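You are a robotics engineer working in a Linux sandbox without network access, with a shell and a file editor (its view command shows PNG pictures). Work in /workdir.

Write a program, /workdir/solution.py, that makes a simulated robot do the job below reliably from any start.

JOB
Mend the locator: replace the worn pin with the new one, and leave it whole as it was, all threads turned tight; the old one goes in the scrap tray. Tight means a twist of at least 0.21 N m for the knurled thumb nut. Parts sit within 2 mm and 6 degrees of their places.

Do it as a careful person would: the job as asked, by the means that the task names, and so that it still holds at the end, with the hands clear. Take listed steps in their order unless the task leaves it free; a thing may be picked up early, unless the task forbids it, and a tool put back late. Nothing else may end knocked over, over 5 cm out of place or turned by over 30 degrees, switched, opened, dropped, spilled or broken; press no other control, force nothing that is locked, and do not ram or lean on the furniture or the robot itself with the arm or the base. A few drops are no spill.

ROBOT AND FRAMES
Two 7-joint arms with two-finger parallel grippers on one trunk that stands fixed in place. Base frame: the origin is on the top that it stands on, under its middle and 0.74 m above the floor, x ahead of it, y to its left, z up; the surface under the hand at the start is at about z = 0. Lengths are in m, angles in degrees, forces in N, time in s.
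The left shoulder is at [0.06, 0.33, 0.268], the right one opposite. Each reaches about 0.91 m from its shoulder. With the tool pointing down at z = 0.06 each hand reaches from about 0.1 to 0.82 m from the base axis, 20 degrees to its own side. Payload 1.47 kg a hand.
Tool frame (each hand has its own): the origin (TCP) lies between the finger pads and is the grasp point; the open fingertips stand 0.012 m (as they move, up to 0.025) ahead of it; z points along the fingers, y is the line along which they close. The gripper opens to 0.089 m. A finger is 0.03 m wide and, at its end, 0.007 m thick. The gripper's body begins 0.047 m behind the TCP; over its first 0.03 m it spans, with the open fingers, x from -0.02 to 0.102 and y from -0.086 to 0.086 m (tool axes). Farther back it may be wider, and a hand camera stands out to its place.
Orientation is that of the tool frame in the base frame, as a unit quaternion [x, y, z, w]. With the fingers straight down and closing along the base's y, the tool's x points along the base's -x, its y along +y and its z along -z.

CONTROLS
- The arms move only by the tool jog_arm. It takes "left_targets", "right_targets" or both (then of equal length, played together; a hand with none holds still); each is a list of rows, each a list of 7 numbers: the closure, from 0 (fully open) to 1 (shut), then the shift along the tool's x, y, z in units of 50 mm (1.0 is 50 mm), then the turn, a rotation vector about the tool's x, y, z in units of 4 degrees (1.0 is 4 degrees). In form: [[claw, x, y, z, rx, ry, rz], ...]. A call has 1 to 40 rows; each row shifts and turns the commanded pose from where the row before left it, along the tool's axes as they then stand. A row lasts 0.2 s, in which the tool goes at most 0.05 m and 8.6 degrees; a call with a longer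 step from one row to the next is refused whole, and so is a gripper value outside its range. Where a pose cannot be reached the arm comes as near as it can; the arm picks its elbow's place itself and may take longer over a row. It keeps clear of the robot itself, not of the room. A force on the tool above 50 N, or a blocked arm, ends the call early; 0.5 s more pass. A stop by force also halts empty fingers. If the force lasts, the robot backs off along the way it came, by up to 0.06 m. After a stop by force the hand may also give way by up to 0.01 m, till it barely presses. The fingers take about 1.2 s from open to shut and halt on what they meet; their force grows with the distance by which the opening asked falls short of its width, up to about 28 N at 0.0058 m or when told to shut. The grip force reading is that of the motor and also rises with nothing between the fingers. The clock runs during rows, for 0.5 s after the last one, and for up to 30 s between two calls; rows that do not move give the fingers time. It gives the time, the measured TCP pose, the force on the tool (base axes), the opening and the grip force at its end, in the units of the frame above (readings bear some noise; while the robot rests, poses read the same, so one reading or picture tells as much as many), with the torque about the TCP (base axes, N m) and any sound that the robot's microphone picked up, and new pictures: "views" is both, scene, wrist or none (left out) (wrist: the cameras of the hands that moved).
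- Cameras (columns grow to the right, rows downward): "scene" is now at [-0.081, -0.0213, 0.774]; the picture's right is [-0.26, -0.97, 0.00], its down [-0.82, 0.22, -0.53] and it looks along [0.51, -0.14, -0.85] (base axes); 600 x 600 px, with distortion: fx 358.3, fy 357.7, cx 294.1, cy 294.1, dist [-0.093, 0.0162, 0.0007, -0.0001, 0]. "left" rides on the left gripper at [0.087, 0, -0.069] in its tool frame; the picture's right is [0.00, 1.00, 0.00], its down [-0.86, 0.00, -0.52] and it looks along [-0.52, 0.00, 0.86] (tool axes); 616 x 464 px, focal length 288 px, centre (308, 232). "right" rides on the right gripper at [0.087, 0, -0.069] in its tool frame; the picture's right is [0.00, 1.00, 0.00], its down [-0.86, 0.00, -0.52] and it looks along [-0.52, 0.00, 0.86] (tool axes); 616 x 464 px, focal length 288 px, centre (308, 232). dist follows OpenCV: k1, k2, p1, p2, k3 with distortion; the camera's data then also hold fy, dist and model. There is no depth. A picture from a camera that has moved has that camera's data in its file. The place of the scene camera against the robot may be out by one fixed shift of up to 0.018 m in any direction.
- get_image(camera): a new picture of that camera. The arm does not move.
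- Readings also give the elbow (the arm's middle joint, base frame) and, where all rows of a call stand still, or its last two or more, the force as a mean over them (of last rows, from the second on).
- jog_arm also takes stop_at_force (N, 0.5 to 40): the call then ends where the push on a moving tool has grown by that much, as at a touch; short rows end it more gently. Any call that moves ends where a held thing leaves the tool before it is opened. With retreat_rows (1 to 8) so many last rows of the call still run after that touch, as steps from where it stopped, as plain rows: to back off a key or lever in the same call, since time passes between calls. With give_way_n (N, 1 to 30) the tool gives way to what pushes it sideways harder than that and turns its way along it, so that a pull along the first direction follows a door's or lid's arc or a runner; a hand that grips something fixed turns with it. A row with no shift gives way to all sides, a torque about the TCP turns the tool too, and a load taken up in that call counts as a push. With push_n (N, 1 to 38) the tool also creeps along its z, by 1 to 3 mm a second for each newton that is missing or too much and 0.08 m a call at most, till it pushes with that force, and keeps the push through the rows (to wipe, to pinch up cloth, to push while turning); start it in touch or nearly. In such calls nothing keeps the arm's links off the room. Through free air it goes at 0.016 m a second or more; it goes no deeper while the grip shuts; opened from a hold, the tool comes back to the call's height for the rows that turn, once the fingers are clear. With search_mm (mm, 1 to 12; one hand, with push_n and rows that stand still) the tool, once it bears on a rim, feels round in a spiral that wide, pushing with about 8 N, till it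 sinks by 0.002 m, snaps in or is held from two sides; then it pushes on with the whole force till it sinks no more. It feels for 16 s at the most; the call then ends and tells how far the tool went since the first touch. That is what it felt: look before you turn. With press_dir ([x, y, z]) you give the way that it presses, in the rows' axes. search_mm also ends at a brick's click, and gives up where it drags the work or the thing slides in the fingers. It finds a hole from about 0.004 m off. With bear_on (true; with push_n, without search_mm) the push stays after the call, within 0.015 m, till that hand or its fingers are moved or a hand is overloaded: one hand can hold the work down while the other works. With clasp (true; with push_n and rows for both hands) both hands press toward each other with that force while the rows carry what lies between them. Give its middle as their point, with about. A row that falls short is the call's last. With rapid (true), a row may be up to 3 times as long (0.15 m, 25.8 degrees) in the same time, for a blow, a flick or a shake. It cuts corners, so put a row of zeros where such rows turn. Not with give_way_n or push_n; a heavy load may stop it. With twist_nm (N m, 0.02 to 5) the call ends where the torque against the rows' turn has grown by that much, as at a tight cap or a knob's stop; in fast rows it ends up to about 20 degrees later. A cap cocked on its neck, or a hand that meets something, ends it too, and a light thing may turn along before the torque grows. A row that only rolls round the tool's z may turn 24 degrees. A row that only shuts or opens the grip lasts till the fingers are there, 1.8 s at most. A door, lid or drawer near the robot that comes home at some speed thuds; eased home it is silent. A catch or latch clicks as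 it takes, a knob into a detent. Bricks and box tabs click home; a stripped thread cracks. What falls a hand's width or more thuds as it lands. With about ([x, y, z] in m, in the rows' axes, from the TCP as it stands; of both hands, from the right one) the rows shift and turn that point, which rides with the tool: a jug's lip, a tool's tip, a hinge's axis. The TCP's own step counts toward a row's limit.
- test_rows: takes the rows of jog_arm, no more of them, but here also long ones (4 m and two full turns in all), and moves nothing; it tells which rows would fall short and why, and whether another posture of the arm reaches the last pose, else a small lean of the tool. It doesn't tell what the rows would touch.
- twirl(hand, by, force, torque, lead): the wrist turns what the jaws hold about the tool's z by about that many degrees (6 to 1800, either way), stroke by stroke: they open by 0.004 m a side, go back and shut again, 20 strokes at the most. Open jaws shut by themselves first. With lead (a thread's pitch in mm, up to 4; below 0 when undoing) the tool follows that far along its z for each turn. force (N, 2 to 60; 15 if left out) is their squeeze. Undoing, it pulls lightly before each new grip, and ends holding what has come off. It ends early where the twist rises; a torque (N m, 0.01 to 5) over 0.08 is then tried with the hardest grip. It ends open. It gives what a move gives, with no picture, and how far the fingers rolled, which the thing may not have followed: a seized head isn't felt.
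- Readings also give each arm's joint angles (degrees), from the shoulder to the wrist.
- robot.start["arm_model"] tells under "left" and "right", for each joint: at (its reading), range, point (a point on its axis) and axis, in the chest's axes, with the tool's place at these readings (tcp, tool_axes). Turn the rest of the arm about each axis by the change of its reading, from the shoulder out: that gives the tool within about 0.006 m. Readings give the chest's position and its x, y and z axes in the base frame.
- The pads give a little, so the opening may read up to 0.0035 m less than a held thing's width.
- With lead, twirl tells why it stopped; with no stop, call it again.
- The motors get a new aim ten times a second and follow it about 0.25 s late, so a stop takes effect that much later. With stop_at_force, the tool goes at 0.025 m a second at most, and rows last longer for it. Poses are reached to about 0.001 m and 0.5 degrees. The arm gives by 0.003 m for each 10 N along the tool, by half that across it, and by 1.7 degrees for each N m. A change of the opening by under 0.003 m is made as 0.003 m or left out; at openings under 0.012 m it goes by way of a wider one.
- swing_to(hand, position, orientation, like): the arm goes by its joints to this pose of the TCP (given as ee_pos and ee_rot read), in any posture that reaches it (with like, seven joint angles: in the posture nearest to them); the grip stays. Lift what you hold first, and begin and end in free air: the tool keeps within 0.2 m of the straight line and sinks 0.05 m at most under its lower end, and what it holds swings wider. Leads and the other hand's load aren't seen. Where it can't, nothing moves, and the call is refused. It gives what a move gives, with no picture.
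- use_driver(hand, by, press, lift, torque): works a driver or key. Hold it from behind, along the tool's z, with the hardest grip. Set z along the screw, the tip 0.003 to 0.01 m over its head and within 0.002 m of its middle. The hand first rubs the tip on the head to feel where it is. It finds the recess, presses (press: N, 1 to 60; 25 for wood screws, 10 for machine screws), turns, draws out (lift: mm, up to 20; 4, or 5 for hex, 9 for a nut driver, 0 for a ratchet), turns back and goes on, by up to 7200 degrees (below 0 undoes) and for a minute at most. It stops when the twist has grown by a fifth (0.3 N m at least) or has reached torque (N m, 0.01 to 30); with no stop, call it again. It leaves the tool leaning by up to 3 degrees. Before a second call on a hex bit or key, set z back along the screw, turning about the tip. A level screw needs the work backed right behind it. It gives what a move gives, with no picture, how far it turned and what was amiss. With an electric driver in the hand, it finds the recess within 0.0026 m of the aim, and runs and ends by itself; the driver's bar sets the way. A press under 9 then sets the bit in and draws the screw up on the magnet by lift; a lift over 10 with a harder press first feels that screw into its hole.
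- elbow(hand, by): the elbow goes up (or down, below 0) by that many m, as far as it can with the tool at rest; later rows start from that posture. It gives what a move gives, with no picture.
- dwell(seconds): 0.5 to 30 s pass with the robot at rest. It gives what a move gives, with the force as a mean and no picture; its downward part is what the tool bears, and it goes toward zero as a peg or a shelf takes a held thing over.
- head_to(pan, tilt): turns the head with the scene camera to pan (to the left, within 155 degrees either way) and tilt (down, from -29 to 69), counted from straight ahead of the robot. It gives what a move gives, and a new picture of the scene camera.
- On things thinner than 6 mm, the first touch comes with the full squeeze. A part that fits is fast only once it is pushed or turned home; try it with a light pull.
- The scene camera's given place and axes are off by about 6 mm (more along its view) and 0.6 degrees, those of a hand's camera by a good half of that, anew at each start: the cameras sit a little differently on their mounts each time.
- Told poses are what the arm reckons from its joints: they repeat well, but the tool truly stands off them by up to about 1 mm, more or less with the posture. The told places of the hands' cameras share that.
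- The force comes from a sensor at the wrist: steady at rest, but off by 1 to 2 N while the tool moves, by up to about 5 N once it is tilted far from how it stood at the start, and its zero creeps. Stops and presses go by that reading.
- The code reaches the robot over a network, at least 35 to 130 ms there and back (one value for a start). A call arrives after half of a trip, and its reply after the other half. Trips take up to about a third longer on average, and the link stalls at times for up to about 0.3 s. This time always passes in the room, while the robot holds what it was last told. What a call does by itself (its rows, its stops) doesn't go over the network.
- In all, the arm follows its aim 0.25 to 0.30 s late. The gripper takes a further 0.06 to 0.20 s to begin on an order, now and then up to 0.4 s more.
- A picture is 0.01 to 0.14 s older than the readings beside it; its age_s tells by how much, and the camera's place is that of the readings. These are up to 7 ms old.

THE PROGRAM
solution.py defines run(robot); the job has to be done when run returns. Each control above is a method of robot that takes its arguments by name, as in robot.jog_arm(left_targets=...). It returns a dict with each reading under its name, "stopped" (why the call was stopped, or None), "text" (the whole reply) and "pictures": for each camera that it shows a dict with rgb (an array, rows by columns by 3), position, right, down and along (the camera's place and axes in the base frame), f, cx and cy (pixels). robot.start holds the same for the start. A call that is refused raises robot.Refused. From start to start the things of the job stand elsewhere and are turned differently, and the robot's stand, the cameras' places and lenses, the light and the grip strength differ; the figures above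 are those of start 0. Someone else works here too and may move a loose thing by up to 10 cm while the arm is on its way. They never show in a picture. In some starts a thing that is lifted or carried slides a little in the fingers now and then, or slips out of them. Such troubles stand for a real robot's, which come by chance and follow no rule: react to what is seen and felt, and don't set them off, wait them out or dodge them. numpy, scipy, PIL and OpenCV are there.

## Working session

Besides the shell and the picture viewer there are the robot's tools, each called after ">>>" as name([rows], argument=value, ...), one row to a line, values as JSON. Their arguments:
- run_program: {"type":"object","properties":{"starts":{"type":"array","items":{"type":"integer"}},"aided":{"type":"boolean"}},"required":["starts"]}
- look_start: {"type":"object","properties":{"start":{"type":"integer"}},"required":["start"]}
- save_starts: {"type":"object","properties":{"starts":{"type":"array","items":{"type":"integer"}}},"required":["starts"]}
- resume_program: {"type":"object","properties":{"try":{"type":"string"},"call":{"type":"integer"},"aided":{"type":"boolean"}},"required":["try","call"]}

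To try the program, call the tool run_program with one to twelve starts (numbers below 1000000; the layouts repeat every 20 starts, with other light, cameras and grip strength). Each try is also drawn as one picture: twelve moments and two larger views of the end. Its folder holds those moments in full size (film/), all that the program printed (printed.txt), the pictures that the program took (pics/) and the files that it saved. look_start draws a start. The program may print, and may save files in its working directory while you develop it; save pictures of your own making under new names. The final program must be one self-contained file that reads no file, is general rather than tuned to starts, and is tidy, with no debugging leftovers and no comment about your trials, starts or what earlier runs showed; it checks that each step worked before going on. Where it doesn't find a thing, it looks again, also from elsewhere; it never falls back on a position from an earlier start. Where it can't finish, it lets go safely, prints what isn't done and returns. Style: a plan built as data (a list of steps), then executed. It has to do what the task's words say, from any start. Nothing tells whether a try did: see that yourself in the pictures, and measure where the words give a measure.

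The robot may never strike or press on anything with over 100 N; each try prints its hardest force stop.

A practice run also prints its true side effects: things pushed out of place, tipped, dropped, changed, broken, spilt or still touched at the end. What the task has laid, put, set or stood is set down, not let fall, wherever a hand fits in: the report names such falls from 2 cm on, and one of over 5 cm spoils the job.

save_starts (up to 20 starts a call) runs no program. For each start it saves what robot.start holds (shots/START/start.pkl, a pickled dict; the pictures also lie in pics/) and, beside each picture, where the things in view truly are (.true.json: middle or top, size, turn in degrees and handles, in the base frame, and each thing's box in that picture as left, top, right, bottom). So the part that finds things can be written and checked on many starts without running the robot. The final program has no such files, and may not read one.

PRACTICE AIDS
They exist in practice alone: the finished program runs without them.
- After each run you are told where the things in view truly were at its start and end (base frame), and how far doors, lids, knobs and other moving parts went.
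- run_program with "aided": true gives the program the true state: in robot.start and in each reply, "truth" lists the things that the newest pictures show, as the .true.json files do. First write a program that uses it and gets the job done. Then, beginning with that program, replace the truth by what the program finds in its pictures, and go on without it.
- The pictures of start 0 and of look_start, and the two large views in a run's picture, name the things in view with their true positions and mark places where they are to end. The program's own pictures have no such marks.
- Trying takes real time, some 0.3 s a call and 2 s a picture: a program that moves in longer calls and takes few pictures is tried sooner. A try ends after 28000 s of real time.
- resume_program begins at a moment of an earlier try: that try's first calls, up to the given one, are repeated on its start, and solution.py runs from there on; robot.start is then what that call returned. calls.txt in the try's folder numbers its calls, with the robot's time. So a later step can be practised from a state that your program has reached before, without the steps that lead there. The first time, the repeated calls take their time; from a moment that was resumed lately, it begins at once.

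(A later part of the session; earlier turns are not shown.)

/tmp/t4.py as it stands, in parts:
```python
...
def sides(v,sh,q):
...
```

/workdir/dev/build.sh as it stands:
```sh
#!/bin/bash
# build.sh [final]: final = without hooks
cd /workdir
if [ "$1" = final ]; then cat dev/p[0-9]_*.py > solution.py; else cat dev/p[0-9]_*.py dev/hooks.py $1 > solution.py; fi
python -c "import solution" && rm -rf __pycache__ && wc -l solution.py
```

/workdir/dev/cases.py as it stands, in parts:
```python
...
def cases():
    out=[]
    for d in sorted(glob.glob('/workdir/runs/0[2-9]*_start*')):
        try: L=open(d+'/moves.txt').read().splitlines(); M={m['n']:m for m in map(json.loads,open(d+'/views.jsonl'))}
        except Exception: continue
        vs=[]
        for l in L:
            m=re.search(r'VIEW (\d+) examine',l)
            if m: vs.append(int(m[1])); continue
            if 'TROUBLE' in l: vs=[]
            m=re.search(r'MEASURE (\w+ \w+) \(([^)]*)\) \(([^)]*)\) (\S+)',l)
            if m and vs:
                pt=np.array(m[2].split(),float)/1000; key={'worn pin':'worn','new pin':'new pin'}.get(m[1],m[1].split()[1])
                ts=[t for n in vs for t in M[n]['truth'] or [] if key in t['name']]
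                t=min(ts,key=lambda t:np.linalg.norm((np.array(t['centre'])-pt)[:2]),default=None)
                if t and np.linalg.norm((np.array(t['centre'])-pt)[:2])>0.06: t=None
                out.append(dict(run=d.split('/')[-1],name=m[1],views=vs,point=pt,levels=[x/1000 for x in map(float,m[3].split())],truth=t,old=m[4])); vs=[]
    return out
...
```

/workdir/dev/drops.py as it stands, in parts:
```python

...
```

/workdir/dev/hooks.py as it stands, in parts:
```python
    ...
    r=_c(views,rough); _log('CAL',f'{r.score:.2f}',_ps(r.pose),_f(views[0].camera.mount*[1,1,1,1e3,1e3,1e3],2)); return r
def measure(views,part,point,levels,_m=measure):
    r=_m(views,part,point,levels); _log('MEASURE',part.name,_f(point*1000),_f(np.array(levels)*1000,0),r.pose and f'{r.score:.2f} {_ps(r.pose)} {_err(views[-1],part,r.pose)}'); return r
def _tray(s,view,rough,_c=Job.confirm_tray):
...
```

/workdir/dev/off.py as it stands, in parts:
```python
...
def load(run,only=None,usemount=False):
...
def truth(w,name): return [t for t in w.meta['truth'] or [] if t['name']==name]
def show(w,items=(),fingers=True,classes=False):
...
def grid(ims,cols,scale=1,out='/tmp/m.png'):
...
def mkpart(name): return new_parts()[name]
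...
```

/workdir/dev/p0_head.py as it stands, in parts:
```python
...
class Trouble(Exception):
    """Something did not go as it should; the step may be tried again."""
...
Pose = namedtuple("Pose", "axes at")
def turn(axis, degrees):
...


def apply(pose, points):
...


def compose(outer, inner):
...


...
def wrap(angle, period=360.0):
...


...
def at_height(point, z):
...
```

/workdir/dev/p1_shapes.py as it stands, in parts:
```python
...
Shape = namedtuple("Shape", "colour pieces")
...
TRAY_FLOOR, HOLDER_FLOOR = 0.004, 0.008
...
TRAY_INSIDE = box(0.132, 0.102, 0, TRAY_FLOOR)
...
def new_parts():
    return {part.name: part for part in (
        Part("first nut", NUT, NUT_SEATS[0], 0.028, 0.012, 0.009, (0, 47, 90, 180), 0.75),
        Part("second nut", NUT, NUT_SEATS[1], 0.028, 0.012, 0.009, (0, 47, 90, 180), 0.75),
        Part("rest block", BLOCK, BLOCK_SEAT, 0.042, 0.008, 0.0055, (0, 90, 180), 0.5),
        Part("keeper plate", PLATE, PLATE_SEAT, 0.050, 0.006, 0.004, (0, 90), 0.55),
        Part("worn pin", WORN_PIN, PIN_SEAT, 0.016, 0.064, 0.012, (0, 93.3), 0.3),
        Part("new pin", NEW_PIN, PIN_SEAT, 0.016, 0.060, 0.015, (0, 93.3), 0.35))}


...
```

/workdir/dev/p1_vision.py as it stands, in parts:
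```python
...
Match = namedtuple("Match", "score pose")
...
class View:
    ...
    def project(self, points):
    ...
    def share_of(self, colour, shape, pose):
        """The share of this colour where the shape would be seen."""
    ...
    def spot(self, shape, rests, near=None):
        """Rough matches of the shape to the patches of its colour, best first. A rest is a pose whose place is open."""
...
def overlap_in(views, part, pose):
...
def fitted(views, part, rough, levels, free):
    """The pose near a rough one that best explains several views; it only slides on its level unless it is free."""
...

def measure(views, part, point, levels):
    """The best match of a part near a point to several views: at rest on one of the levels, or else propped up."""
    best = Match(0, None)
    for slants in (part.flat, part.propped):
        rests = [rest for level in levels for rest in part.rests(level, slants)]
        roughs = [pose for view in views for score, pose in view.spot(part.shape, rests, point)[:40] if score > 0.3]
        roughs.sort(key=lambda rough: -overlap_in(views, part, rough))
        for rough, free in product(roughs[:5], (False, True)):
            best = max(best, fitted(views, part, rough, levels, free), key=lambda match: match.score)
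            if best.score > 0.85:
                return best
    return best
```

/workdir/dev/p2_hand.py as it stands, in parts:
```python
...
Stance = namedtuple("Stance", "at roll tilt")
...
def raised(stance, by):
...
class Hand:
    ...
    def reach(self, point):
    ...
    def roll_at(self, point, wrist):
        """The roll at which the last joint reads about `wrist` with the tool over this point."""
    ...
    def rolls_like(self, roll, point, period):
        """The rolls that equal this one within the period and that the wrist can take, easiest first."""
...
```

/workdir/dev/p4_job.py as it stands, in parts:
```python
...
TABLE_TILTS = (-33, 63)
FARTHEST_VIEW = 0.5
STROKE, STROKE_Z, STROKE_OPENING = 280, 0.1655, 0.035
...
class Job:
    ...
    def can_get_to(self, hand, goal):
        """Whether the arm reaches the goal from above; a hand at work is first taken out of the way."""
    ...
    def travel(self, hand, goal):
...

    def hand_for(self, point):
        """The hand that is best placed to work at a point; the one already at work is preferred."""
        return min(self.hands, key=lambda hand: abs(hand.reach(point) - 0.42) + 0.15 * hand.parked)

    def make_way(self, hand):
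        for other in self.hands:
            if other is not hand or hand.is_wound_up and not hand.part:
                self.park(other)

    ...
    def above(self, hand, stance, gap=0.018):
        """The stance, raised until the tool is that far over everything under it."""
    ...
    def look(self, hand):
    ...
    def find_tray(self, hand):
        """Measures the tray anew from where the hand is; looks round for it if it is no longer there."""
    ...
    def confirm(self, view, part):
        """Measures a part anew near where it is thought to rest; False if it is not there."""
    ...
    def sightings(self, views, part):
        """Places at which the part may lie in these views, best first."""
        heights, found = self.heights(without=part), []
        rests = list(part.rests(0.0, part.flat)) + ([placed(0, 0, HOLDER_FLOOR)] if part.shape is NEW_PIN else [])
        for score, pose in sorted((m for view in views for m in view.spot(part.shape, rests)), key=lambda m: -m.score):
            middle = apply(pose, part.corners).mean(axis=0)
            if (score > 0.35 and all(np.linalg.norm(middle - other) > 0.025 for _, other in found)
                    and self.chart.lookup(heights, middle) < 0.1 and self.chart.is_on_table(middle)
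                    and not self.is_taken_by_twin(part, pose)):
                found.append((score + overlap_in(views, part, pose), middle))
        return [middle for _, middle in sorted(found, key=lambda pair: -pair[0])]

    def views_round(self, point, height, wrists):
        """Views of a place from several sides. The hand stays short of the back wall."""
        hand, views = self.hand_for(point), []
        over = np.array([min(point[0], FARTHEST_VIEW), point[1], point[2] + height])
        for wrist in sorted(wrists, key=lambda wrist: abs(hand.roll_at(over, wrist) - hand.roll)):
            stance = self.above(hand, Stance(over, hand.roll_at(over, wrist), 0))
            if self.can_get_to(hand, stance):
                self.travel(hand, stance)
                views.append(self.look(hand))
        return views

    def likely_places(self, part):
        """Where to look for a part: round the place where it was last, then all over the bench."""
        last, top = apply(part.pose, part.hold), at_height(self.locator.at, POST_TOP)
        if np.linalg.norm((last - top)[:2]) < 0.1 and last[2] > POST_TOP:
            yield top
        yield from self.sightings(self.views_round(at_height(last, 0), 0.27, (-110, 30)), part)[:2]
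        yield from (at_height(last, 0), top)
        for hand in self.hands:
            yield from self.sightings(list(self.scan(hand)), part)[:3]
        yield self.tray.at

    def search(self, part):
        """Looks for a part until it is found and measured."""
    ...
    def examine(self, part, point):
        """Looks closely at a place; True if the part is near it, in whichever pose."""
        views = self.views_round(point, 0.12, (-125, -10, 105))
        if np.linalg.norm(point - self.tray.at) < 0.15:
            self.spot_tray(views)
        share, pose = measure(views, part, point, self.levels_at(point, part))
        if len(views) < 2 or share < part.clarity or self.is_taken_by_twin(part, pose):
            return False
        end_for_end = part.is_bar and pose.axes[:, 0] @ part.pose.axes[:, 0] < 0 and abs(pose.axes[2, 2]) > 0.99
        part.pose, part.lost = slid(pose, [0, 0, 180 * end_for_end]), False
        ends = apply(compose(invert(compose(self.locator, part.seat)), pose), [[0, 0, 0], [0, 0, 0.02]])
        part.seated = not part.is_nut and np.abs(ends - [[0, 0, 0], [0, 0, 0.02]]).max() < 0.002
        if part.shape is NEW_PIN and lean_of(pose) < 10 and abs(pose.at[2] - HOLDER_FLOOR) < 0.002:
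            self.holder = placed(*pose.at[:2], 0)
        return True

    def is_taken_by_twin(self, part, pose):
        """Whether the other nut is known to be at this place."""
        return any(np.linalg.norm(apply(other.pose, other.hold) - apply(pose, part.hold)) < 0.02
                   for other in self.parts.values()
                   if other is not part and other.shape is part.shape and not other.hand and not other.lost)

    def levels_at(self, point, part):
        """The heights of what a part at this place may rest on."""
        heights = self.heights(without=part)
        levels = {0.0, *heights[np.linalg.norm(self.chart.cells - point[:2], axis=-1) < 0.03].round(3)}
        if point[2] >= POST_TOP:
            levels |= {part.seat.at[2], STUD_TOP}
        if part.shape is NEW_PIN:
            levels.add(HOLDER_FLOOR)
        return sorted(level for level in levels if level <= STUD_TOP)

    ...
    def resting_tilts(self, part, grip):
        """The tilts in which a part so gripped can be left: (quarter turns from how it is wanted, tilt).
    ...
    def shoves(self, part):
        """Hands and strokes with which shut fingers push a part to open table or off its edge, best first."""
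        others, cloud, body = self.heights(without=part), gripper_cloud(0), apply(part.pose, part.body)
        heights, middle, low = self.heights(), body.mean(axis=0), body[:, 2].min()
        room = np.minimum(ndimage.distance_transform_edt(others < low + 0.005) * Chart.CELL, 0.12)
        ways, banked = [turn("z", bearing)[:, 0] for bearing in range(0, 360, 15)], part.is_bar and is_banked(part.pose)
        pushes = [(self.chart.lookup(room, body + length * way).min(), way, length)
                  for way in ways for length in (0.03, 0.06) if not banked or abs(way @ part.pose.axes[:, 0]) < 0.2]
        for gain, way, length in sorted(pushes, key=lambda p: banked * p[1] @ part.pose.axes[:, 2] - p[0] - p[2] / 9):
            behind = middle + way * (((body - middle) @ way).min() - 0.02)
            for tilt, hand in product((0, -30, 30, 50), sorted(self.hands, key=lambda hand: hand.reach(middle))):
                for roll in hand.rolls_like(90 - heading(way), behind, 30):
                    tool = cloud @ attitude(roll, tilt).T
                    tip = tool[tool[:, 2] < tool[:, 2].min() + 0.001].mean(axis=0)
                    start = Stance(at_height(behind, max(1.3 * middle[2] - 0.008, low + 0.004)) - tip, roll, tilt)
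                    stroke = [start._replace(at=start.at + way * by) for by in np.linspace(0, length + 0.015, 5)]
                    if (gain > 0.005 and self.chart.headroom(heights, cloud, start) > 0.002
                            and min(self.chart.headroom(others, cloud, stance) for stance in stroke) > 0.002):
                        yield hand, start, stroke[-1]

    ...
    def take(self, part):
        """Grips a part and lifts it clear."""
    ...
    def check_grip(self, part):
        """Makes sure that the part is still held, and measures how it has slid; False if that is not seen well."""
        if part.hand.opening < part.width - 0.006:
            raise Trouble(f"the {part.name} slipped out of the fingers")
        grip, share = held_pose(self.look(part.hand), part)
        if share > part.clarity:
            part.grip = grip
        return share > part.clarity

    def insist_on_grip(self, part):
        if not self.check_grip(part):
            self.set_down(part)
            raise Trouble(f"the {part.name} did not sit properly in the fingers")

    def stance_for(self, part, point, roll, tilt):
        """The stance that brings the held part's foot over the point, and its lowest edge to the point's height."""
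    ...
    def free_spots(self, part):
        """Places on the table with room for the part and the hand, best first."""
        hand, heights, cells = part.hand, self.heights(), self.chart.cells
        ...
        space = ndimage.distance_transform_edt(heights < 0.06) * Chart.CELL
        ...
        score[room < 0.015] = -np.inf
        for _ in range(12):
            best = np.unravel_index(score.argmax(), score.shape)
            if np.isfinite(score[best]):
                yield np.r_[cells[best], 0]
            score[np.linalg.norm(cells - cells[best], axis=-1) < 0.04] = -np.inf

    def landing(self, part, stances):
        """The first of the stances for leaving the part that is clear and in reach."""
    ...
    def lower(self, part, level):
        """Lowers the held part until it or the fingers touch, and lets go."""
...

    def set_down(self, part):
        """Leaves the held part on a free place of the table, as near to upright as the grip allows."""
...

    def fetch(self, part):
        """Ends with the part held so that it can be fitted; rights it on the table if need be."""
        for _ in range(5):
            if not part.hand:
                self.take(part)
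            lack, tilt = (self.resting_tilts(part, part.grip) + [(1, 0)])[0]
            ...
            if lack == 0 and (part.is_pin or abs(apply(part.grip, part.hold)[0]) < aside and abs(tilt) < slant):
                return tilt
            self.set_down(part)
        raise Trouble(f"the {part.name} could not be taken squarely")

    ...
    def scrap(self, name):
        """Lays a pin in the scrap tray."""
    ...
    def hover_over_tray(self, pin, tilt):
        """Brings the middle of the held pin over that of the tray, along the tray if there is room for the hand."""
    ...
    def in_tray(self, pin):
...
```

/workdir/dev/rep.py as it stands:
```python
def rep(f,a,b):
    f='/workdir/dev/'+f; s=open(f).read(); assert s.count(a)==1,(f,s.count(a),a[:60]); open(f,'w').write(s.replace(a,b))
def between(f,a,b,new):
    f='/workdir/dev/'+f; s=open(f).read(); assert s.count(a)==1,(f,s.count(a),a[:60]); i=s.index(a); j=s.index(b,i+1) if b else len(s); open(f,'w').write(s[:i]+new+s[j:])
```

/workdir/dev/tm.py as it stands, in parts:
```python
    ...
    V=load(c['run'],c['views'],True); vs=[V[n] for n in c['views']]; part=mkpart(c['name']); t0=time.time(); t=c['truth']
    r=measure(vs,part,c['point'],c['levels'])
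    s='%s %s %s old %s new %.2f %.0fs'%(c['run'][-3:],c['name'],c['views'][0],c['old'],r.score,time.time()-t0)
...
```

View /tmp/m.png

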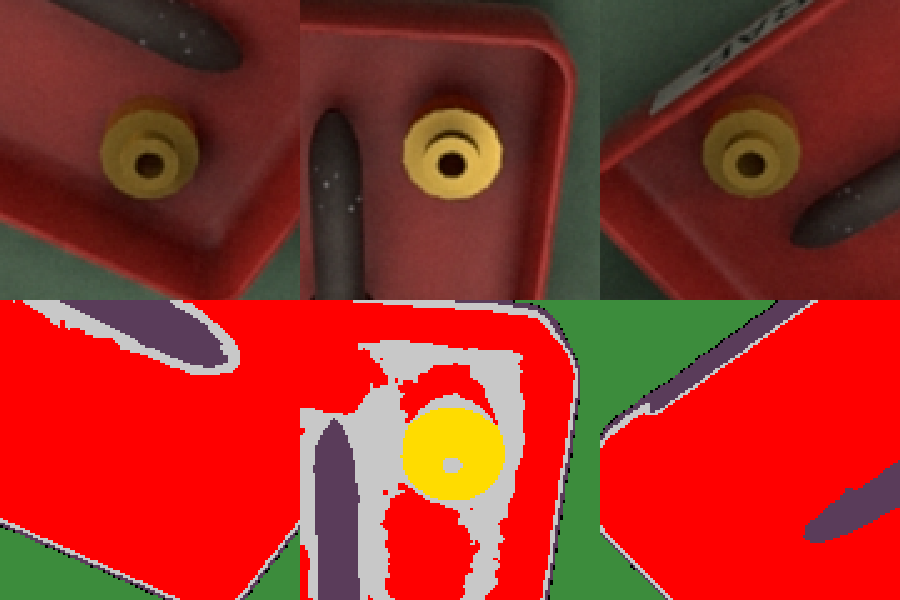

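```bash
cd /workdir; cat > /tmp/e.py <<'E'
exec(open('/workdir/dev/rep.py').read())
s=open('/workdir/dev/p1_shapes.py').read().replace('(0, 47, 90, 180), 0.75)','(0, 47, 90, 180), 0.5)'); open('/workdir/dev/p1_shapes.py','w').write(s)
between('p1_vision.py','def measure(',None,'''def measure(views, part, point, levels, is_vacant):
    """The best match of a part near a point to several views: at rest on one of the levels, or else propped up."""
    best = Match(0, None)
    for slants in (part.flat, part.propped):
        rests = [rest for level in levels for rest in part.rests(level, slants)]
        roughs = [pose for view in views for score, pose in view.spot(part.shape, rests, point) if score > 0.3]
        roughs = sorted(islice(filter(is_vacant, roughs), 400), key=lambda rough: -overlap_in(views, part, rough))
        for rough, free in product(roughs[:5], (False, True)):
            match = fitted(views, part, rough, levels, free)
            if match.score > best.score and is_vacant(match.pose):
                best = match
            if best.score > 0.85:
                return best
    return best
''')
rep('p1_vision.py','''        roughs = [pose for view in views for score, pose in view.spot(part.shape, rests, point) if score > 0.3]
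        roughs = sorted(islice(filter(is_vacant, roughs), 400), key=lambda rough: -overlap_in(views, part, rough))
''','''        roughs = [pose for view in views for score, pose in view.spot(part.shape, rests, point)[:150]
                  if score > 0.3 and is_vacant(pose)]
        roughs.sort(key=lambda rough: -overlap_in(views, part, rough))
''')
between('p4_job.py','    def views_round(self','    def likely_places','''    def views_round(self, point, height, wrists):
        """Views of a place from several sides. The hand stays clear of the robot's trunk and of the back wall."""
        over, views = np.array([np.clip(point[0], *VIEW_RANGE), point[1], point[2] + height]), []
        for hand in self.hands_for(over):
            for wrist in sorted(wrists, key=lambda wrist: abs(hand.roll_at(over, wrist) - hand.roll)):
                stance = self.above(hand, Stance(over, hand.roll_at(over, wrist), 0))
                if self.can_get_to(hand, stance):
                    self.travel(hand, stance)
                    views.append(self.look(hand))
            if len(views) > 1:
                break
        return views

''')
rep('p4_job.py','FARTHEST_VIEW = 0.5','VIEW_RANGE = (0.22, 0.5)')
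between('p4_job.py','    def hand_for(self','    def make_way','''    def hands_for(self, point):
        """The hands, that one first which is best placed to work at a point; the one already at work is preferred."""
        return sorted(self.hands, key=lambda hand: abs(hand.reach(point) - 0.42) + 0.15 * hand.parked)

''')
s=open('/workdir/dev/p4_job.py').read()
import re
s=re.sub(r'self\.hand_for\((self\.\w+\.at)\)',r'self.hands_for(\1)[0]',s); assert 'hand_for' not in s
s=s.replace('sorted(self.hands, key=lambda hand: hand.reach(middle))','self.hands_for(middle)')
open('/workdir/dev/p4_job.py','w').write(s)
rep('p4_job.py','''        share, pose = measure(views, part, point, self.levels_at(point, part))
        if len(views) < 2 or share < part.clarity or self.is_taken_by_twin(part, pose):
''','''        share, pose = measure(views, part, point, self.levels_at(point, part), lambda at: self.is_vacant(part, at))
        if len(views) < 2 or share < part.clarity:
''')
rep('p4_job.py','and not self.is_taken_by_twin(part, pose)):','and self.is_vacant(part, pose)):')
between('p4_job.py','    def is_taken_by_twin','    def levels_at','''    def is_vacant(self, part, pose):
        """False if the part's twin, the other nut, is known to be at this place."""
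        return all(np.linalg.norm(apply(other.pose, other.hold) - apply(pose, part.hold)) > 0.02
                   for other in self.parts.values()
                   if other is not part and other.shape is part.shape and not other.hand and not other.lost)

''')
rep('p4_job.py','''        if share > part.clarity:
            part.grip = grip
        return share > part.clarity
''','''        is_clear = share > (0.75 if part.is_nut else part.clarity)
        if is_clear:
            part.grip = grip
        return is_clear
''')
rep('p4_job.py','''            self.set_down(part)
            raise Trouble(f"the {part.name} did not sit''','''            self.set_down(part)
            part.lost = True
            raise Trouble(f"the {part.name} did not sit''')
between('p4_job.py','    def set_down(self','    def fetch(','''    def set_down(self, part, swing=0):
        """Leaves the held part on a free place of the table, as near to upright as it can, turned by about `swing`."""
        hand, spots = part.hand, list(self.free_spots(part))
        tilts = [tilt for _, tilt in self.resting_tilts(part, part.grip) if tilt >= TABLE_TILTS[0]] + [0]
        stance = self.landing(part, (
            self.stance_for(part, point, roll, tilt) for tilt, point in product(tilts, spots) for roll in
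            sorted(hand.rolls_like(hand.roll, point, 45), key=lambda roll: abs(wrap(roll - hand.roll - swing)))))
        self.travel(hand, raised(stance, 0.015))
        self.lower(part, 0.0)
        part.lost = not self.confirm(self.look(hand), part)

''')
rep('p4_job.py','''        for _ in range(5):
            if not part.hand:
                self.take(part)''','''        for swing in (0, 0, 180, 90, -90):
            if not part.hand:
                self.take(part)''')
rep('p4_job.py','''                return tilt
            self.set_down(part)''','''                return tilt
            self.set_down(part, swing)''')
rep('p4_job.py','''        for _ in range(12):
            best''','''        for _ in range(20):
            best''')
rep('p4_job.py','axis=-1) < 0.04] = -np.inf','axis=-1) < 0.05] = -np.inf')
rep('hooks.py','def measure(views,part,point,levels,_m=measure):\n    r=_m(views,part,point,levels)','def measure(views,part,point,levels,vac,_m=measure):\n    r=_m(views,part,point,levels,vac)')
rep('tm.py',"c['levels'])","c['levels'],lambda p:True)")
rep('cases.py',r"VIEW (\d+) examine",r"VIEW (\d+) (?:views_round<)?examine")
E
python /tmp/e.py; python dev/tm.py pos 025 | cut -c1-120;  dev/build.sh dev/drops.py
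```

```text
137 rest block 49 old 0.90 new 0.90 0s err[0.5 0.1 0. ] lean 0/0 bank0
137 first nut 61 old 0.64 new 0.64 3s err[ 1.   1.7 -0.8] lean 47/180 bank-4
138 rest block 30 old 0.95 new 0.95 1s err[0.2 0.7 0. ] lean 180/180 bank0
138 new pin 55 old 0.90 new 0.90 1s err[0.3 0.6 0. ] lean 0/0 bank-0
139 first nut 24 old 0.94 new 0.94 1s err[-0.5 -0.3  0. ] lean 0/0 bank-0
139 keeper plate 37 old 0.88 new 0.88 0s err[ 0.2 -0.2  0. ] lean 0/0 bank0
139 worn pin 43 old 0.86 new 0.86 1s err[ 0.4 -0.3  1.8] lean 93/91 bank-0
141 worn pin 45 old 0.34 new 0.34 5s err[-0.7  0.4  0.8] lean 93/94 bank-0
141 keeper plate 57 old 0.99 new 0.99 0s err[0.2 0.7 0. ] lean 0/0 bank0
141 rest block 74 old 0.80 new 0.80 11s err[-0.6  0.7 -0.7] lean 22/22 bank-5
142 first nut 60 old 0.89 new 0.89 0s err[-1.7  1.5  3.3] lean 47/0 bank-0
143 second nut 27 old 0.91 new 0.91 2s err[ 35.5 -30.    0. ] lean 0/0 bank0
143 second nut 30 old 0.90 new 0.90 2s err[0.7 0.9 0. ] lean 0/0 bank-0
143 keeper plate 100 old 0.78 new 0.78 4s err[ 1.  -0.1  0. ] lean 0/0 bank-0
143 keeper plate 107 old 0.90 new 0.90 0s err[0.2 0.5 0. ] lean 0/180 bank0
144 first nut 24 old 0.93 new 0.93 1s err[-0.3  0.3  0. ] lean 180/180 bank-0
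144 second nut 30 old 0.89 new 0.87 3s err[-0.1  0.   1. ] lean 90/90 bank0
144 worn pin 50 old 0.33 new 0.33 5s err[ 0.6 -0.1  0.8] lean 93/94 bank0
144 first nut 181 old 0.89 new 0.89 1s err[ 0.3 -0.   1. ] lean 90/90 bank-0
146 rest block 30 old 0.92 new 0.92 0s err[-0.7  0.2  0. ] lean 0/0 bank0
146 keeper plate 36 old 0.82 new 0.82 9s err[-0.1 -0.7 -0.4] lean 3/3 bank-0
146 worn pin 50 old 0.72 new 0.72 18s err[-0.3 -0.1  0. ] lean 0/0 bank0
1641 solution.py
```

```bash
cd /workdir; cat > /tmp/a.py <<'E'
exec(open('/workdir/dev/off.py').read())
def crop(w,im,p,h=70):
    q=np.round(w.project(p)).astype(int); im=np.pad(im,((h,h),(h,h),(0,0))); return cv2.resize(im[q[1]:q[1]+2*h,q[0]:q[0]+2*h],(280,280),interpolation=cv2.INTER_NEAREST)
ims=[]
for run,n0 in (('025_start141',45),('025_start144',50)):
    ns=[n0,n0+1,n0+2]; V=load(run,ns,True); vs=[V[n] for n in ns]; part=mkpart('worn pin'); p=np.array(truth(vs[0],'worn pin')[0]['centre']); print(p)
    r=measure(vs,part,p,[0,.004],lambda p:True)
    ims+=[crop(v,show(v,[(part.shape,r.pose)],fingers=False,classes=c),p) for v in vs[:2] for c in (False,True)]
grid(ims,4)
E
python /tmp/a.py
```

```text
[ 0.45 -0.26  0.01]
[ 0.46 -0.28  0.01]
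```

View /tmp/m.png

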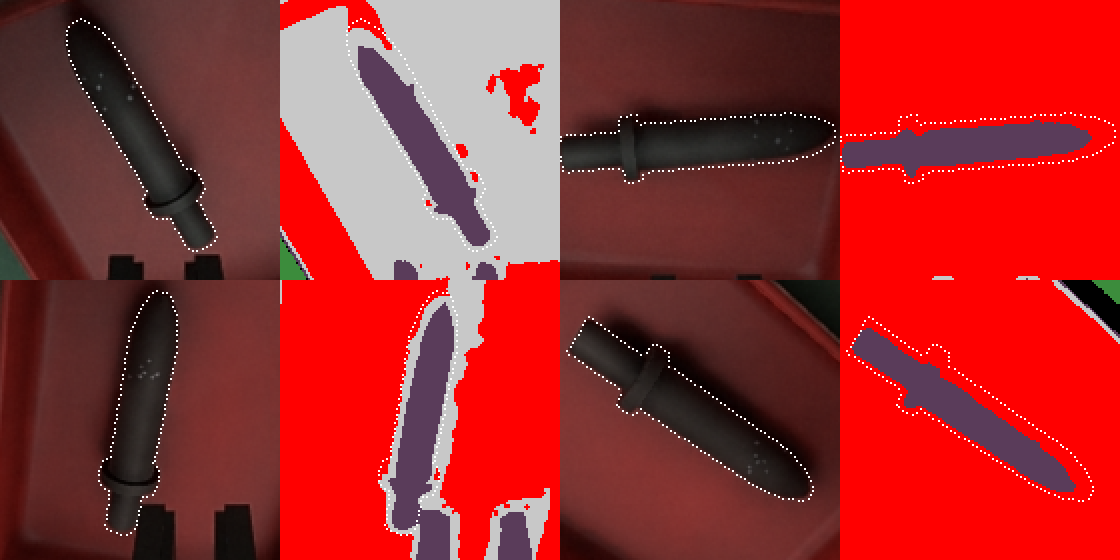

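```bash
cd /workdir; cat > /tmp/e.py <<'E'
exec(open('/workdir/dev/rep.py').read())
between('p4_job.py','    def scrap(self','    def hover_over_tray','''    def scrap(self, name):
        """Lays a pin in the scrap tray, unless it is seen to lie there."""
        pin = self.parts[name]
        if pin.hand or pin.seated or not self.shows_in_tray(pin):
            self.hover_over_tray(pin, self.fetch(pin))
            self.lower(pin, TRAY_FLOOR)
            if not self.shows_in_tray(pin):
                raise Trouble(f"the {pin.name} is not seen in the tray")

''')
between('p4_job.py','    def in_tray(self','    def put_on','''    def shows_in_tray(self, pin):
        """Whether a dark patch of the pin's size shows on the tray's floor; if not, the pin counts as lost."""
        hand = self.hands_for(self.tray.at)[0]
        for wrist in (-70, -140, 20):
            stance = Stance(at_height(self.tray.at, 0.16), hand.roll_at(self.tray.at, wrist), 0)
            self.travel(hand, self.above(hand, stance))
            pin.lost = not 0.04 < self.find_tray(hand).share_of("dark", Shape("dark", [TRAY_INSIDE]), self.tray) < 0.2
            if not pin.lost:
                pin.pose = compose(self.tray, Pose(turn("y", 90), np.array([-0.045, 0, 0.014])))
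                return True
        return False

''')
E
python /tmp/e.py; dev/build.sh dev/drops.py
```

```text
1634 solution.py
```

>>> run_program(starts=[137,142,144,140,147,148,149,150,151,152], aided=true)

```text
start 137: the program ran to its end; ended at 758 s after 455 calls; force stops 0; side effects: none; picture: runs/026_start137/film.png
truly, at the start (base frame, m): new pin middle [0.34, 0.2, 0.053], turned -90.0 degrees; blue keeper plate middle [0.285, 0.0, 0.11], turned -90.0 degrees; black rest block middle [0.285, 0.0, 0.127], turned -90.0 degrees; knurled thumb nut middle [0.285, 0.042, 0.141], turned -90.0 degrees; knurled thumb nut middle [0.285, -0.042, 0.141], turned -90.0 degrees; worn pin middle [0.285, 0.0, 0.124], turned -90.0 degrees; loc scrap top [0.342, -0.211, 0.004], turned -90.0 degrees; leaflet middle [0.578, -0.036, 0.133], turned -100.0 degrees; scrap tray middle [0.342, -0.211, 0.018], turned -90.0 degrees
truly, at the end (base frame, m): new pin middle [0.285, 0.0, 0.124], turned -135.0 degrees; blue keeper plate middle [0.285, 0.0, 0.11], turned -90.0 degrees; black rest block middle [0.285, 0.0, 0.127], turned -90.0 degrees; knurled thumb nut middle [0.333, -0.512, 0.009], turned 61.0 degrees; knurled thumb nut middle [0.31, -0.218, 0.013], turned 28.0 degrees; worn pin middle [0.351, -0.207, 0.013], turned 178.0 degrees; loc scrap top [0.342, -0.211, 0.004], turned -90.0 degrees; scrap tray middle [0.342, -0.211, 0.018], turned -90.0 degrees
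screw on the first nut: (induced) drop of first nut
screw on the first nut: no hand can get at the first nut
screw on the first nut: no hand can get at the first nut
screw on the first nut: no hand can get at the first nut
screw on the first nut: no hand can get at the first nut
screw on the first nut: no hand can get at the first nut
screw on the first nut: no hand can get at the first nut
screw on the first nut: no hand can get at the first nut
Not done: screw on the first nut; screw on the second nut; make sure that the first nut is still tight; make sure that the worn pin still lies in the tray; take the hands clear

start 142: the program ran to its end; ended at 1742 s after 1021 calls; force stops 0; side effects: none; picture: runs/026_start142/film.png
truly, at the start (base frame, m): new pin middle [0.34, 0.35, 0.053], turned -90.0 degrees; blue keeper plate middle [0.285, 0.15, 0.11], turned -90.0 degrees; black rest block middle [0.285, 0.15, 0.127], turned -90.0 degrees; knurled thumb nut middle [0.285, 0.192, 0.141], turned -90.0 degrees; knurled thumb nut middle [0.285, 0.108, 0.141], turned -90.0 degrees; worn pin middle [0.285, 0.15, 0.124], turned -90.0 degrees; loc scrap top [0.266, -0.116, 0.004], turned -120.0 degrees; leaflet middle [0.608, 0.158, 0.133], turned -95.0 degrees; scrap tray middle [0.266, -0.116, 0.018], turned -120.0 degrees
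truly, at the end (base frame, m): new pin middle [0.285, 0.15, 0.124], turned -121.0 degrees; blue keeper plate middle [0.285, 0.15, 0.11], turned -90.0 degrees; black rest block middle [0.285, 0.151, 0.127], turned -90.0 degrees; knurled thumb nut middle [0.387, -0.318, 0.009], turned -156.0 degrees; knurled thumb nut middle [0.056, 0.039, 0.012], turned 149.0 degrees; worn pin middle [0.266, -0.115, 0.013], turned 20.0 degrees; loc scrap top [0.266, -0.116, 0.004], turned -120.0 degrees
fit the keeper plate: (induced) drop of keeper plate
screw on the first nut: (induced) drop of first nut
screw on the first nut: the first nut was not found
screw on the first nut: the first nut was not found
screw on the first nut: the first nut was not found
screw on the first nut: the first nut was not found
screw on the first nut: the first nut was not found
screw on the first nut: the first nut was not found
screw on the first nut: the right arm fell short of its aim
Not done: screw on the first nut; screw on the second nut; make sure that the first nut is still tight; make sure that the worn pin still lies in the tray; take the hands clear

start 144: the program ran to its end; ended at 706 s after 437 calls; force stops 0; side effects: none; picture: runs/026_start144/film.png
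truly, at the start (base frame, m): new pin middle [0.34, 0.2, 0.053], turned -90.0 degrees; blue keeper plate middle [0.285, 0.0, 0.11], turned -90.0 degrees; black rest block middle [0.285, 0.0, 0.127], turned -90.0 degrees; knurled thumb nut middle [0.285, 0.042, 0.141], turned -90.0 degrees; knurled thumb nut middle [0.285, -0.042, 0.141], turned -90.0 degrees; worn pin middle [0.285, 0.0, 0.124], turned -90.0 degrees; loc scrap top [0.444, -0.267, 0.004], turned -112.0 degrees; leaflet middle [0.499, 0.129, 0.133], turned -80.0 degrees; scrap tray middle [0.444, -0.267, 0.018], turned -112.0 degrees
truly, at the end (base frame, m): new pin middle [0.372, -0.034, 0.009], turned -163.0 degrees; blue keeper plate middle [0.421, -0.598, 0.006], turned -90.0 degrees; black rest block middle [0.373, -0.447, 0.011], turned -90.0 degrees; knurled thumb nut middle [0.42, -0.093, 0.009], turned 113.0 degrees; knurled thumb nut middle [0.303, -0.117, 0.009], turned -94.0 degrees; worn pin middle [0.459, -0.282, 0.013], turned 172.0 degrees; loc scrap top [0.444, -0.267, 0.004], turned -112.0 degrees; scrap tray middle [0.444, -0.267, 0.018], turned -112.0 degrees
take off the first nut: (induced) drop of first nut
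take off the second nut: (induced) drop of second nut
lay the worn pin in the scrap tray: (induced) drop of worn pin
fit the new pin: (induced) drop of new pin
fit the new pin: no hand can get at the new pin
fit the new pin: no hand can get at the new pin
fit the new pin: no hand can get at the new pin
fit the new pin: no hand can get at the new pin
fit the new pin: no hand can get at the new pin
fit the new pin: no hand can get at the new pin
fit the new pin: no hand can get at the new pin
Not done: fit the new pin; fit the keeper plate; fit the rest block; screw on the first nut; screw on the second nut; make sure that the first nut is still tight; make sure that the worn pin still lies in the tray; take the hands clear

start 140: the program ran to its end; ended at 989 s after 583 calls; force stops 0; side effects: none; picture: runs/026_start140/film.png
truly, at the start (base frame, m): new pin middle [0.34, 0.15, 0.053], turned -90.0 degrees; blue keeper plate middle [0.285, -0.05, 0.11], turned -90.0 degrees; black rest block middle [0.285, -0.05, 0.127], turned -90.0 degrees; knurled thumb nut middle [0.285, -0.008, 0.141], turned -90.0 degrees; knurled thumb nut middle [0.285, -0.092, 0.141], turned -90.0 degrees; worn pin middle [0.285, -0.05, 0.124], turned -90.0 degrees; loc scrap top [0.408, -0.337, 0.004], turned -126.0 degrees; scrap tray middle [0.408, -0.337, 0.018], turned -126.0 degrees; leaflet middle [0.543, 0.077, 0.133], turned -91.0 degrees
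truly, at the end (base frame, m): new pin middle [0.285, -0.05, 0.124], turned -129.0 degrees; blue keeper plate middle [0.285, -0.051, 0.11], turned -90.0 degrees; black rest block middle [0.285, -0.049, 0.127], turned 90.0 degrees; knurled thumb nut middle [0.285, -0.008, 0.141], turned -33.0 degrees; knurled thumb nut middle [0.285, -0.092, 0.141], turned -11.0 degrees; worn pin middle [0.411, -0.341, 0.013], turned 141.0 degrees; loc scrap top [0.409, -0.338, 0.004], turned -126.0 degrees; scrap tray middle [0.409, -0.338, 0.018], turned -126.0 degrees
take off the rest block: (induced) drop of rest block
take off the keeper plate: (induced) drop of keeper plate
fit the rest block: no hand can get at the rest block
fit the rest block: (induced) drop of rest block
The locator is mended.

start 147: the program ran to its end; ended at 397 s after 234 calls; force stops 0; side effects: none; picture: runs/026_start147/film.png
truly, at the start (base frame, m): new pin middle [0.34, 0.15, 0.053], turned -90.0 degrees; blue keeper plate middle [0.285, -0.05, 0.11], turned -90.0 degrees; black rest block middle [0.285, -0.05, 0.127], turned -90.0 degrees; knurled thumb nut middle [0.285, -0.008, 0.141], turned -90.0 degrees; knurled thumb nut middle [0.285, -0.092, 0.141], turned -90.0 degrees; worn pin middle [0.285, -0.05, 0.124], turned -90.0 degrees; loc scrap top [0.293, -0.265, 0.004], turned -99.0 degrees; scrap tray middle [0.293, -0.265, 0.018], turned -99.0 degrees; leaflet middle [0.623, 0.033, 0.133], turned -88.0 degrees
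truly, at the end (base frame, m): new pin middle [0.34, 0.15, 0.053], turned -90.0 degrees; blue keeper plate middle [0.285, -0.05, 0.11], turned -90.0 degrees; black rest block middle [0.285, -0.05, 0.127], turned -90.0 degrees; knurled thumb nut middle [0.285, -0.008, 0.141], turned -90.0 degrees; knurled thumb nut middle [0.319, -0.231, 0.013], turned 83.0 degrees; worn pin middle [0.285, -0.05, 0.124], turned -90.0 degrees; loc scrap top [0.294, -0.264, 0.004], turned -99.0 degrees; scrap tray middle [0.294, -0.264, 0.018], turned -99.0 degrees
take off the first nut: (induced) drop of first nut
take off the first nut: no hand can get at the first nut
take off the first nut: no hand can get at the first nut
take off the first nut: no hand can get at the first nut
take off the first nut: no hand can get at the first nut
take off the first nut: no hand can get at the first nut
take off the first nut: no hand can get at the first nut
take off the first nut: no hand can get at the first nut
Not done: take off the first nut; take off the second nut; take off the rest block; take off the keeper plate; lay the worn pin in the scrap tray; fit the new pin; fit the keeper plate; fit the rest block; screw on the first nut; screw on the second nut; make sure that the first nut is still tight; make sure that the worn pin still lies in the tray; take the hands clear

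start 148: the program ran to its end; ended at 617 s after 324 calls; force stops 0; side effects: none; picture: runs/026_start148/film.png
truly, at the start (base frame, m): new pin middle [0.29, 0.15, 0.053], turned -90.0 degrees; blue keeper plate middle [0.235, -0.05, 0.11], turned -90.0 degrees; black rest block middle [0.235, -0.05, 0.127], turned -90.0 degrees; knurled thumb nut middle [0.235, -0.008, 0.141], turned -90.0 degrees; knurled thumb nut middle [0.235, -0.092, 0.141], turned -90.0 degrees; worn pin middle [0.235, -0.05, 0.124], turned -90.0 degrees; loc scrap top [0.325, -0.33, 0.004], turned -76.0 degrees; leaflet middle [0.547, -0.151, 0.133], turned -98.0 degrees; scrap tray middle [0.325, -0.33, 0.018], turned -76.0 degrees
truly, at the end (base frame, m): new pin middle [0.29, 0.15, 0.053], turned -90.0 degrees; blue keeper plate middle [0.235, -0.05, 0.11], turned -90.0 degrees; black rest block middle [0.336, -0.307, 0.031], turned -74.0 degrees; knurled thumb nut middle [0.249, -0.593, 0.009], turned -131.0 degrees; knurled thumb nut middle [0.312, -0.526, 0.009], turned -152.0 degrees; worn pin middle [0.235, -0.05, 0.124], turned -90.0 degrees; loc scrap top [0.323, -0.334, 0.004], turned -74.0 degrees; scrap tray middle [0.323, -0.334, 0.018], turned -74.0 degrees
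take off the rest block: (induced) drop of rest block
take off the rest block: no hand can get at the rest block
take off the rest block: no hand can get at the rest block
take off the rest block: no hand can get at the rest block
take off the rest block: no hand can get at the rest block
take off the rest block: no hand can get at the rest block
take off the rest block: no hand can get at the rest block
take off the rest block: no hand can get at the rest block
Not done: take off the rest block; take off the keeper plate; lay the worn pin in the scrap tray; fit the new pin; fit the keeper plate; fit the rest block; screw on the first nut; screw on the second nut; make sure that the first nut is still tight; make sure that the worn pin still lies in the tray; take the hands clear

start 149: the program ran to its end; ended at 1091 s after 631 calls; force stops 0; side effects: none; picture: runs/026_start149/film.png
truly, at the start (base frame, m): new pin middle [0.39, 0.3, 0.053], turned -90.0 degrees; blue keeper plate middle [0.335, 0.1, 0.11], turned -90.0 degrees; black rest block middle [0.335, 0.1, 0.127], turned -90.0 degrees; knurled thumb nut middle [0.335, 0.142, 0.141], turned -90.0 degrees; knurled thumb nut middle [0.335, 0.058, 0.141], turned -90.0 degrees; worn pin middle [0.335, 0.1, 0.124], turned -90.0 degrees; loc scrap top [0.322, -0.096, 0.004], turned -116.0 degrees; leaflet middle [0.574, 0.178, 0.133], turned -85.0 degrees; scrap tray middle [0.322, -0.096, 0.018], turned -116.0 degrees
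truly, at the end (base frame, m): new pin middle [0.335, 0.1, 0.124], turned -30.0 degrees; blue keeper plate middle [0.335, 0.101, 0.11], turned -90.0 degrees; black rest block middle [0.335, 0.1, 0.127], turned 90.0 degrees; knurled thumb nut middle [0.335, 0.142, 0.141], turned 18.0 degrees; knurled thumb nut middle [0.335, 0.058, 0.141], turned 10.0 degrees; worn pin middle [0.328, -0.095, 0.013], turned 180.0 degrees; loc scrap top [0.322, -0.095, 0.004], turned -117.0 degrees
take off the rest block: (induced) drop of rest block
take off the rest block: the right hand lost what it held
take off the rest block: (induced) drop of rest block
fit the rest block: (induced) drop of rest block
fit the rest block: (induced) drop of rest block
The locator is mended.

start 150: the program ran to its end; ended at 896 s after 569 calls; force stops 0; side effects: none; picture: runs/026_start150/film.png
truly, at the start (base frame, m): new pin middle [0.39, 0.25, 0.053], turned -90.0 degrees; blue keeper plate middle [0.335, 0.05, 0.11], turned -90.0 degrees; black rest block middle [0.335, 0.05, 0.127], turned -90.0 degrees; knurled thumb nut middle [0.335, 0.092, 0.141], turned -90.0 degrees; knurled thumb nut middle [0.335, 0.008, 0.141], turned -90.0 degrees; worn pin middle [0.335, 0.05, 0.124], turned -90.0 degrees; loc scrap top [0.344, -0.192, 0.004], turned -56.0 degrees; leaflet middle [0.607, -0.02, 0.133], turned -92.0 degrees; scrap tray middle [0.344, -0.192, 0.018], turned -56.0 degrees
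truly, at the end (base frame, m): new pin middle [0.335, 0.05, 0.124], turned -90.0 degrees; blue keeper plate middle [0.335, 0.05, 0.11], turned -90.0 degrees; black rest block middle [0.334, 0.049, 0.127], turned -90.0 degrees; knurled thumb nut middle [0.335, 0.092, 0.141], turned 33.0 degrees; knurled thumb nut middle [0.335, 0.008, 0.141], turned 25.0 degrees; worn pin middle [0.345, -0.146, 0.025], turned 39.0 degrees; loc scrap top [0.344, -0.189, 0.004], turned -56.0 degrees
take off the rest block: (induced) drop of rest block
take off the keeper plate: (induced) drop of keeper plate
lay the worn pin in the scrap tray: (induced) drop of worn pin
fit the rest block: (induced) drop of rest block
The locator is mended.

start 151: the program ran to its end; ended at 975 s after 605 calls; force stops 0; side effects: none; picture: runs/026_start151/film.png
truly, at the start (base frame, m): new pin middle [0.34, 0.35, 0.053], turned -90.0 degrees; blue keeper plate middle [0.285, 0.15, 0.11], turned -90.0 degrees; black rest block middle [0.285, 0.15, 0.127], turned -90.0 degrees; knurled thumb nut middle [0.285, 0.192, 0.141], turned -90.0 degrees; knurled thumb nut middle [0.285, 0.108, 0.141], turned -90.0 degrees; worn pin middle [0.285, 0.15, 0.124], turned -90.0 degrees; loc scrap top [0.428, -0.113, 0.004], turned -75.0 degrees; leaflet middle [0.569, 0.238, 0.133], turned -88.0 degrees; scrap tray middle [0.428, -0.113, 0.018], turned -75.0 degrees
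truly, at the end (base frame, m): new pin middle [0.285, 0.15, 0.124], turned -120.0 degrees; blue keeper plate middle [0.285, 0.15, 0.11], turned -90.0 degrees; black rest block middle [0.285, 0.15, 0.127], turned -90.0 degrees; knurled thumb nut middle [0.285, 0.192, 0.141], turned 39.0 degrees; knurled thumb nut middle [0.285, 0.108, 0.141], turned -73.0 degrees; worn pin middle [0.435, -0.116, 0.013], turned 37.0 degrees; loc scrap top [0.436, -0.112, 0.004], turned -69.0 degrees
take off the second nut: the right hand lost what it held
take off the keeper plate: (induced) drop of keeper plate
lay the worn pin in the scrap tray: (induced) drop of worn pin
screw on the first nut: (induced) drop of first nut
The locator is mended.

start 152: the program ran to its end; ended at 937 s after 569 calls; force stops 0; side effects: none; picture: runs/026_start152/film.png
truly, at the start (base frame, m): new pin middle [0.29, 0.2, 0.053], turned -90.0 degrees; blue keeper plate middle [0.235, 0.0, 0.11], turned -90.0 degrees; black rest block middle [0.235, 0.0, 0.127], turned -90.0 degrees; knurled thumb nut middle [0.235, 0.042, 0.141], turned -90.0 degrees; knurled thumb nut middle [0.235, -0.042, 0.141], turned -90.0 degrees; worn pin middle [0.235, 0.0, 0.124], turned -90.0 degrees; loc scrap top [0.316, -0.292, 0.004], turned -65.0 degrees; leaflet middle [0.538, -0.029, 0.133], turned -96.0 degrees; scrap tray middle [0.316, -0.292, 0.018], turned -65.0 degrees
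truly, at the end (base frame, m): new pin middle [0.235, 0.0, 0.124], turned -132.0 degrees; blue keeper plate middle [0.235, 0.0, 0.11], turned -90.0 degrees; black rest block middle [0.235, 0.0, 0.127], turned -90.0 degrees; knurled thumb nut middle [0.235, 0.042, 0.141], turned -13.0 degrees; knurled thumb nut middle [0.235, -0.042, 0.141], turned -26.0 degrees; worn pin middle [0.322, -0.289, 0.013], turned -158.0 degrees; loc scrap top [0.316, -0.292, 0.004], turned -65.0 degrees; scrap tray middle [0.316, -0.292, 0.018], turned -65.0 degrees
take off the first nut: (induced) drop of first nut
fit the rest block: (induced) drop of rest block
fit the rest block: (induced) drop of rest block
The locator is mended.
```

```bash
cd /workdir; cat > /tmp/a.py <<'E'
import re,glob
for d in sorted(glob.glob('/workdir/runs/0*_start*')):
    try: L=open(d+'/moves.txt').read().splitlines()
    except Exception: continue
    for i,l in enumerate(L):
        if 'TROUBLE' in l and ('lost what' in l or 'slipped out' in l):
            prev=[x for x in L[:i] if re.search(r' [rl] \(',x)]
            g=next((x for x in reversed(prev) if 'open_to<take' in x or 'open_to<grip_nut' in x),None)
            step=[x for x in L[:i] if '=====' in x][-1].split('=====')[1].split('calls')[0]
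            f=lambda x:(re.match(r'\[(\d+)\]',x)[1],x.split()[1][:28],re.search(r'\(([^)]*)\)',x)[1])
            print(d.split('/')[-1],step,'| grip',f(g)[::2] if g else None,'| lost',f(prev[-1]))
E
python /tmp/a.py
```

```text
016_start103  take off the rest block  | grip ('349', '235.1 149.8 143.3') | lost ('353', 'feel<take<take_off', '235.0 149.0 214.5')
021_start122  take off the second nut  | grip ('311', '285.1 192.2 164.9') | lost ('320', 'unscrew<take_off', '284.9 191.4 210.5')
021_start122  take off the keeper plate  | grip ('383', '285.3 149.9 129.2') | lost ('383', 'open_to<take<take_off', '285.3 149.9 129.2')
021_start122  screw on the second nut  | grip ('1245', '389.8 -223.9 28.5') | lost ('1504', 'start_nut<screw_on', '287.7 191.7 179.8')
021_start126  fit the new pin  | grip ('443', '291.0 349.1 78.1') | lost ('445', 'feel<take<fetch', '291.3 348.8 116.9')
024_start136  take off the rest block  | grip ('353', '334.7 49.2 142.4') | lost ('353', 'open_to<take<take_off', '334.7 49.2 142.4')
024_start136  take off the rest block  | grip ('439', '334.8 49.0 141.9') | lost ('439', 'open_to<take<take_off', '334.8 49.0 141.9')
024_start136  fit the rest block  | grip ('809', '523.6 -337.7 30.7') | lost ('810', 'feel<take<fetch', '523.5 -337.5 49.3')
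024_start141  take off the first nut  | grip ('203', '334.6 8.0 166.0') | lost ('219', 'feel<lower<set_down', '398.8 -401.7 23.9')
025_start138  take off the rest block  | grip ('344', '334.9 50.5 143.0') | lost ('348', 'feel<take<take_off', '334.7 50.5 214.5')
025_start138  fit the new pin  | grip ('516', '390.8 249.3 77.8') | lost ('523', 'feel<recover', '390.5 248.9 115.6')
026_start149  take off the rest block  | grip ('405', '335.2 99.6 143.1') | lost ('405', 'open_to<take<take_off', '335.2 99.6 143.1')
026_start151  take off the second nut  | grip ('328', '285.2 191.7 165.3') | lost ('336', 'unscrew<take_off', '284.8 192.2 181.6')
```

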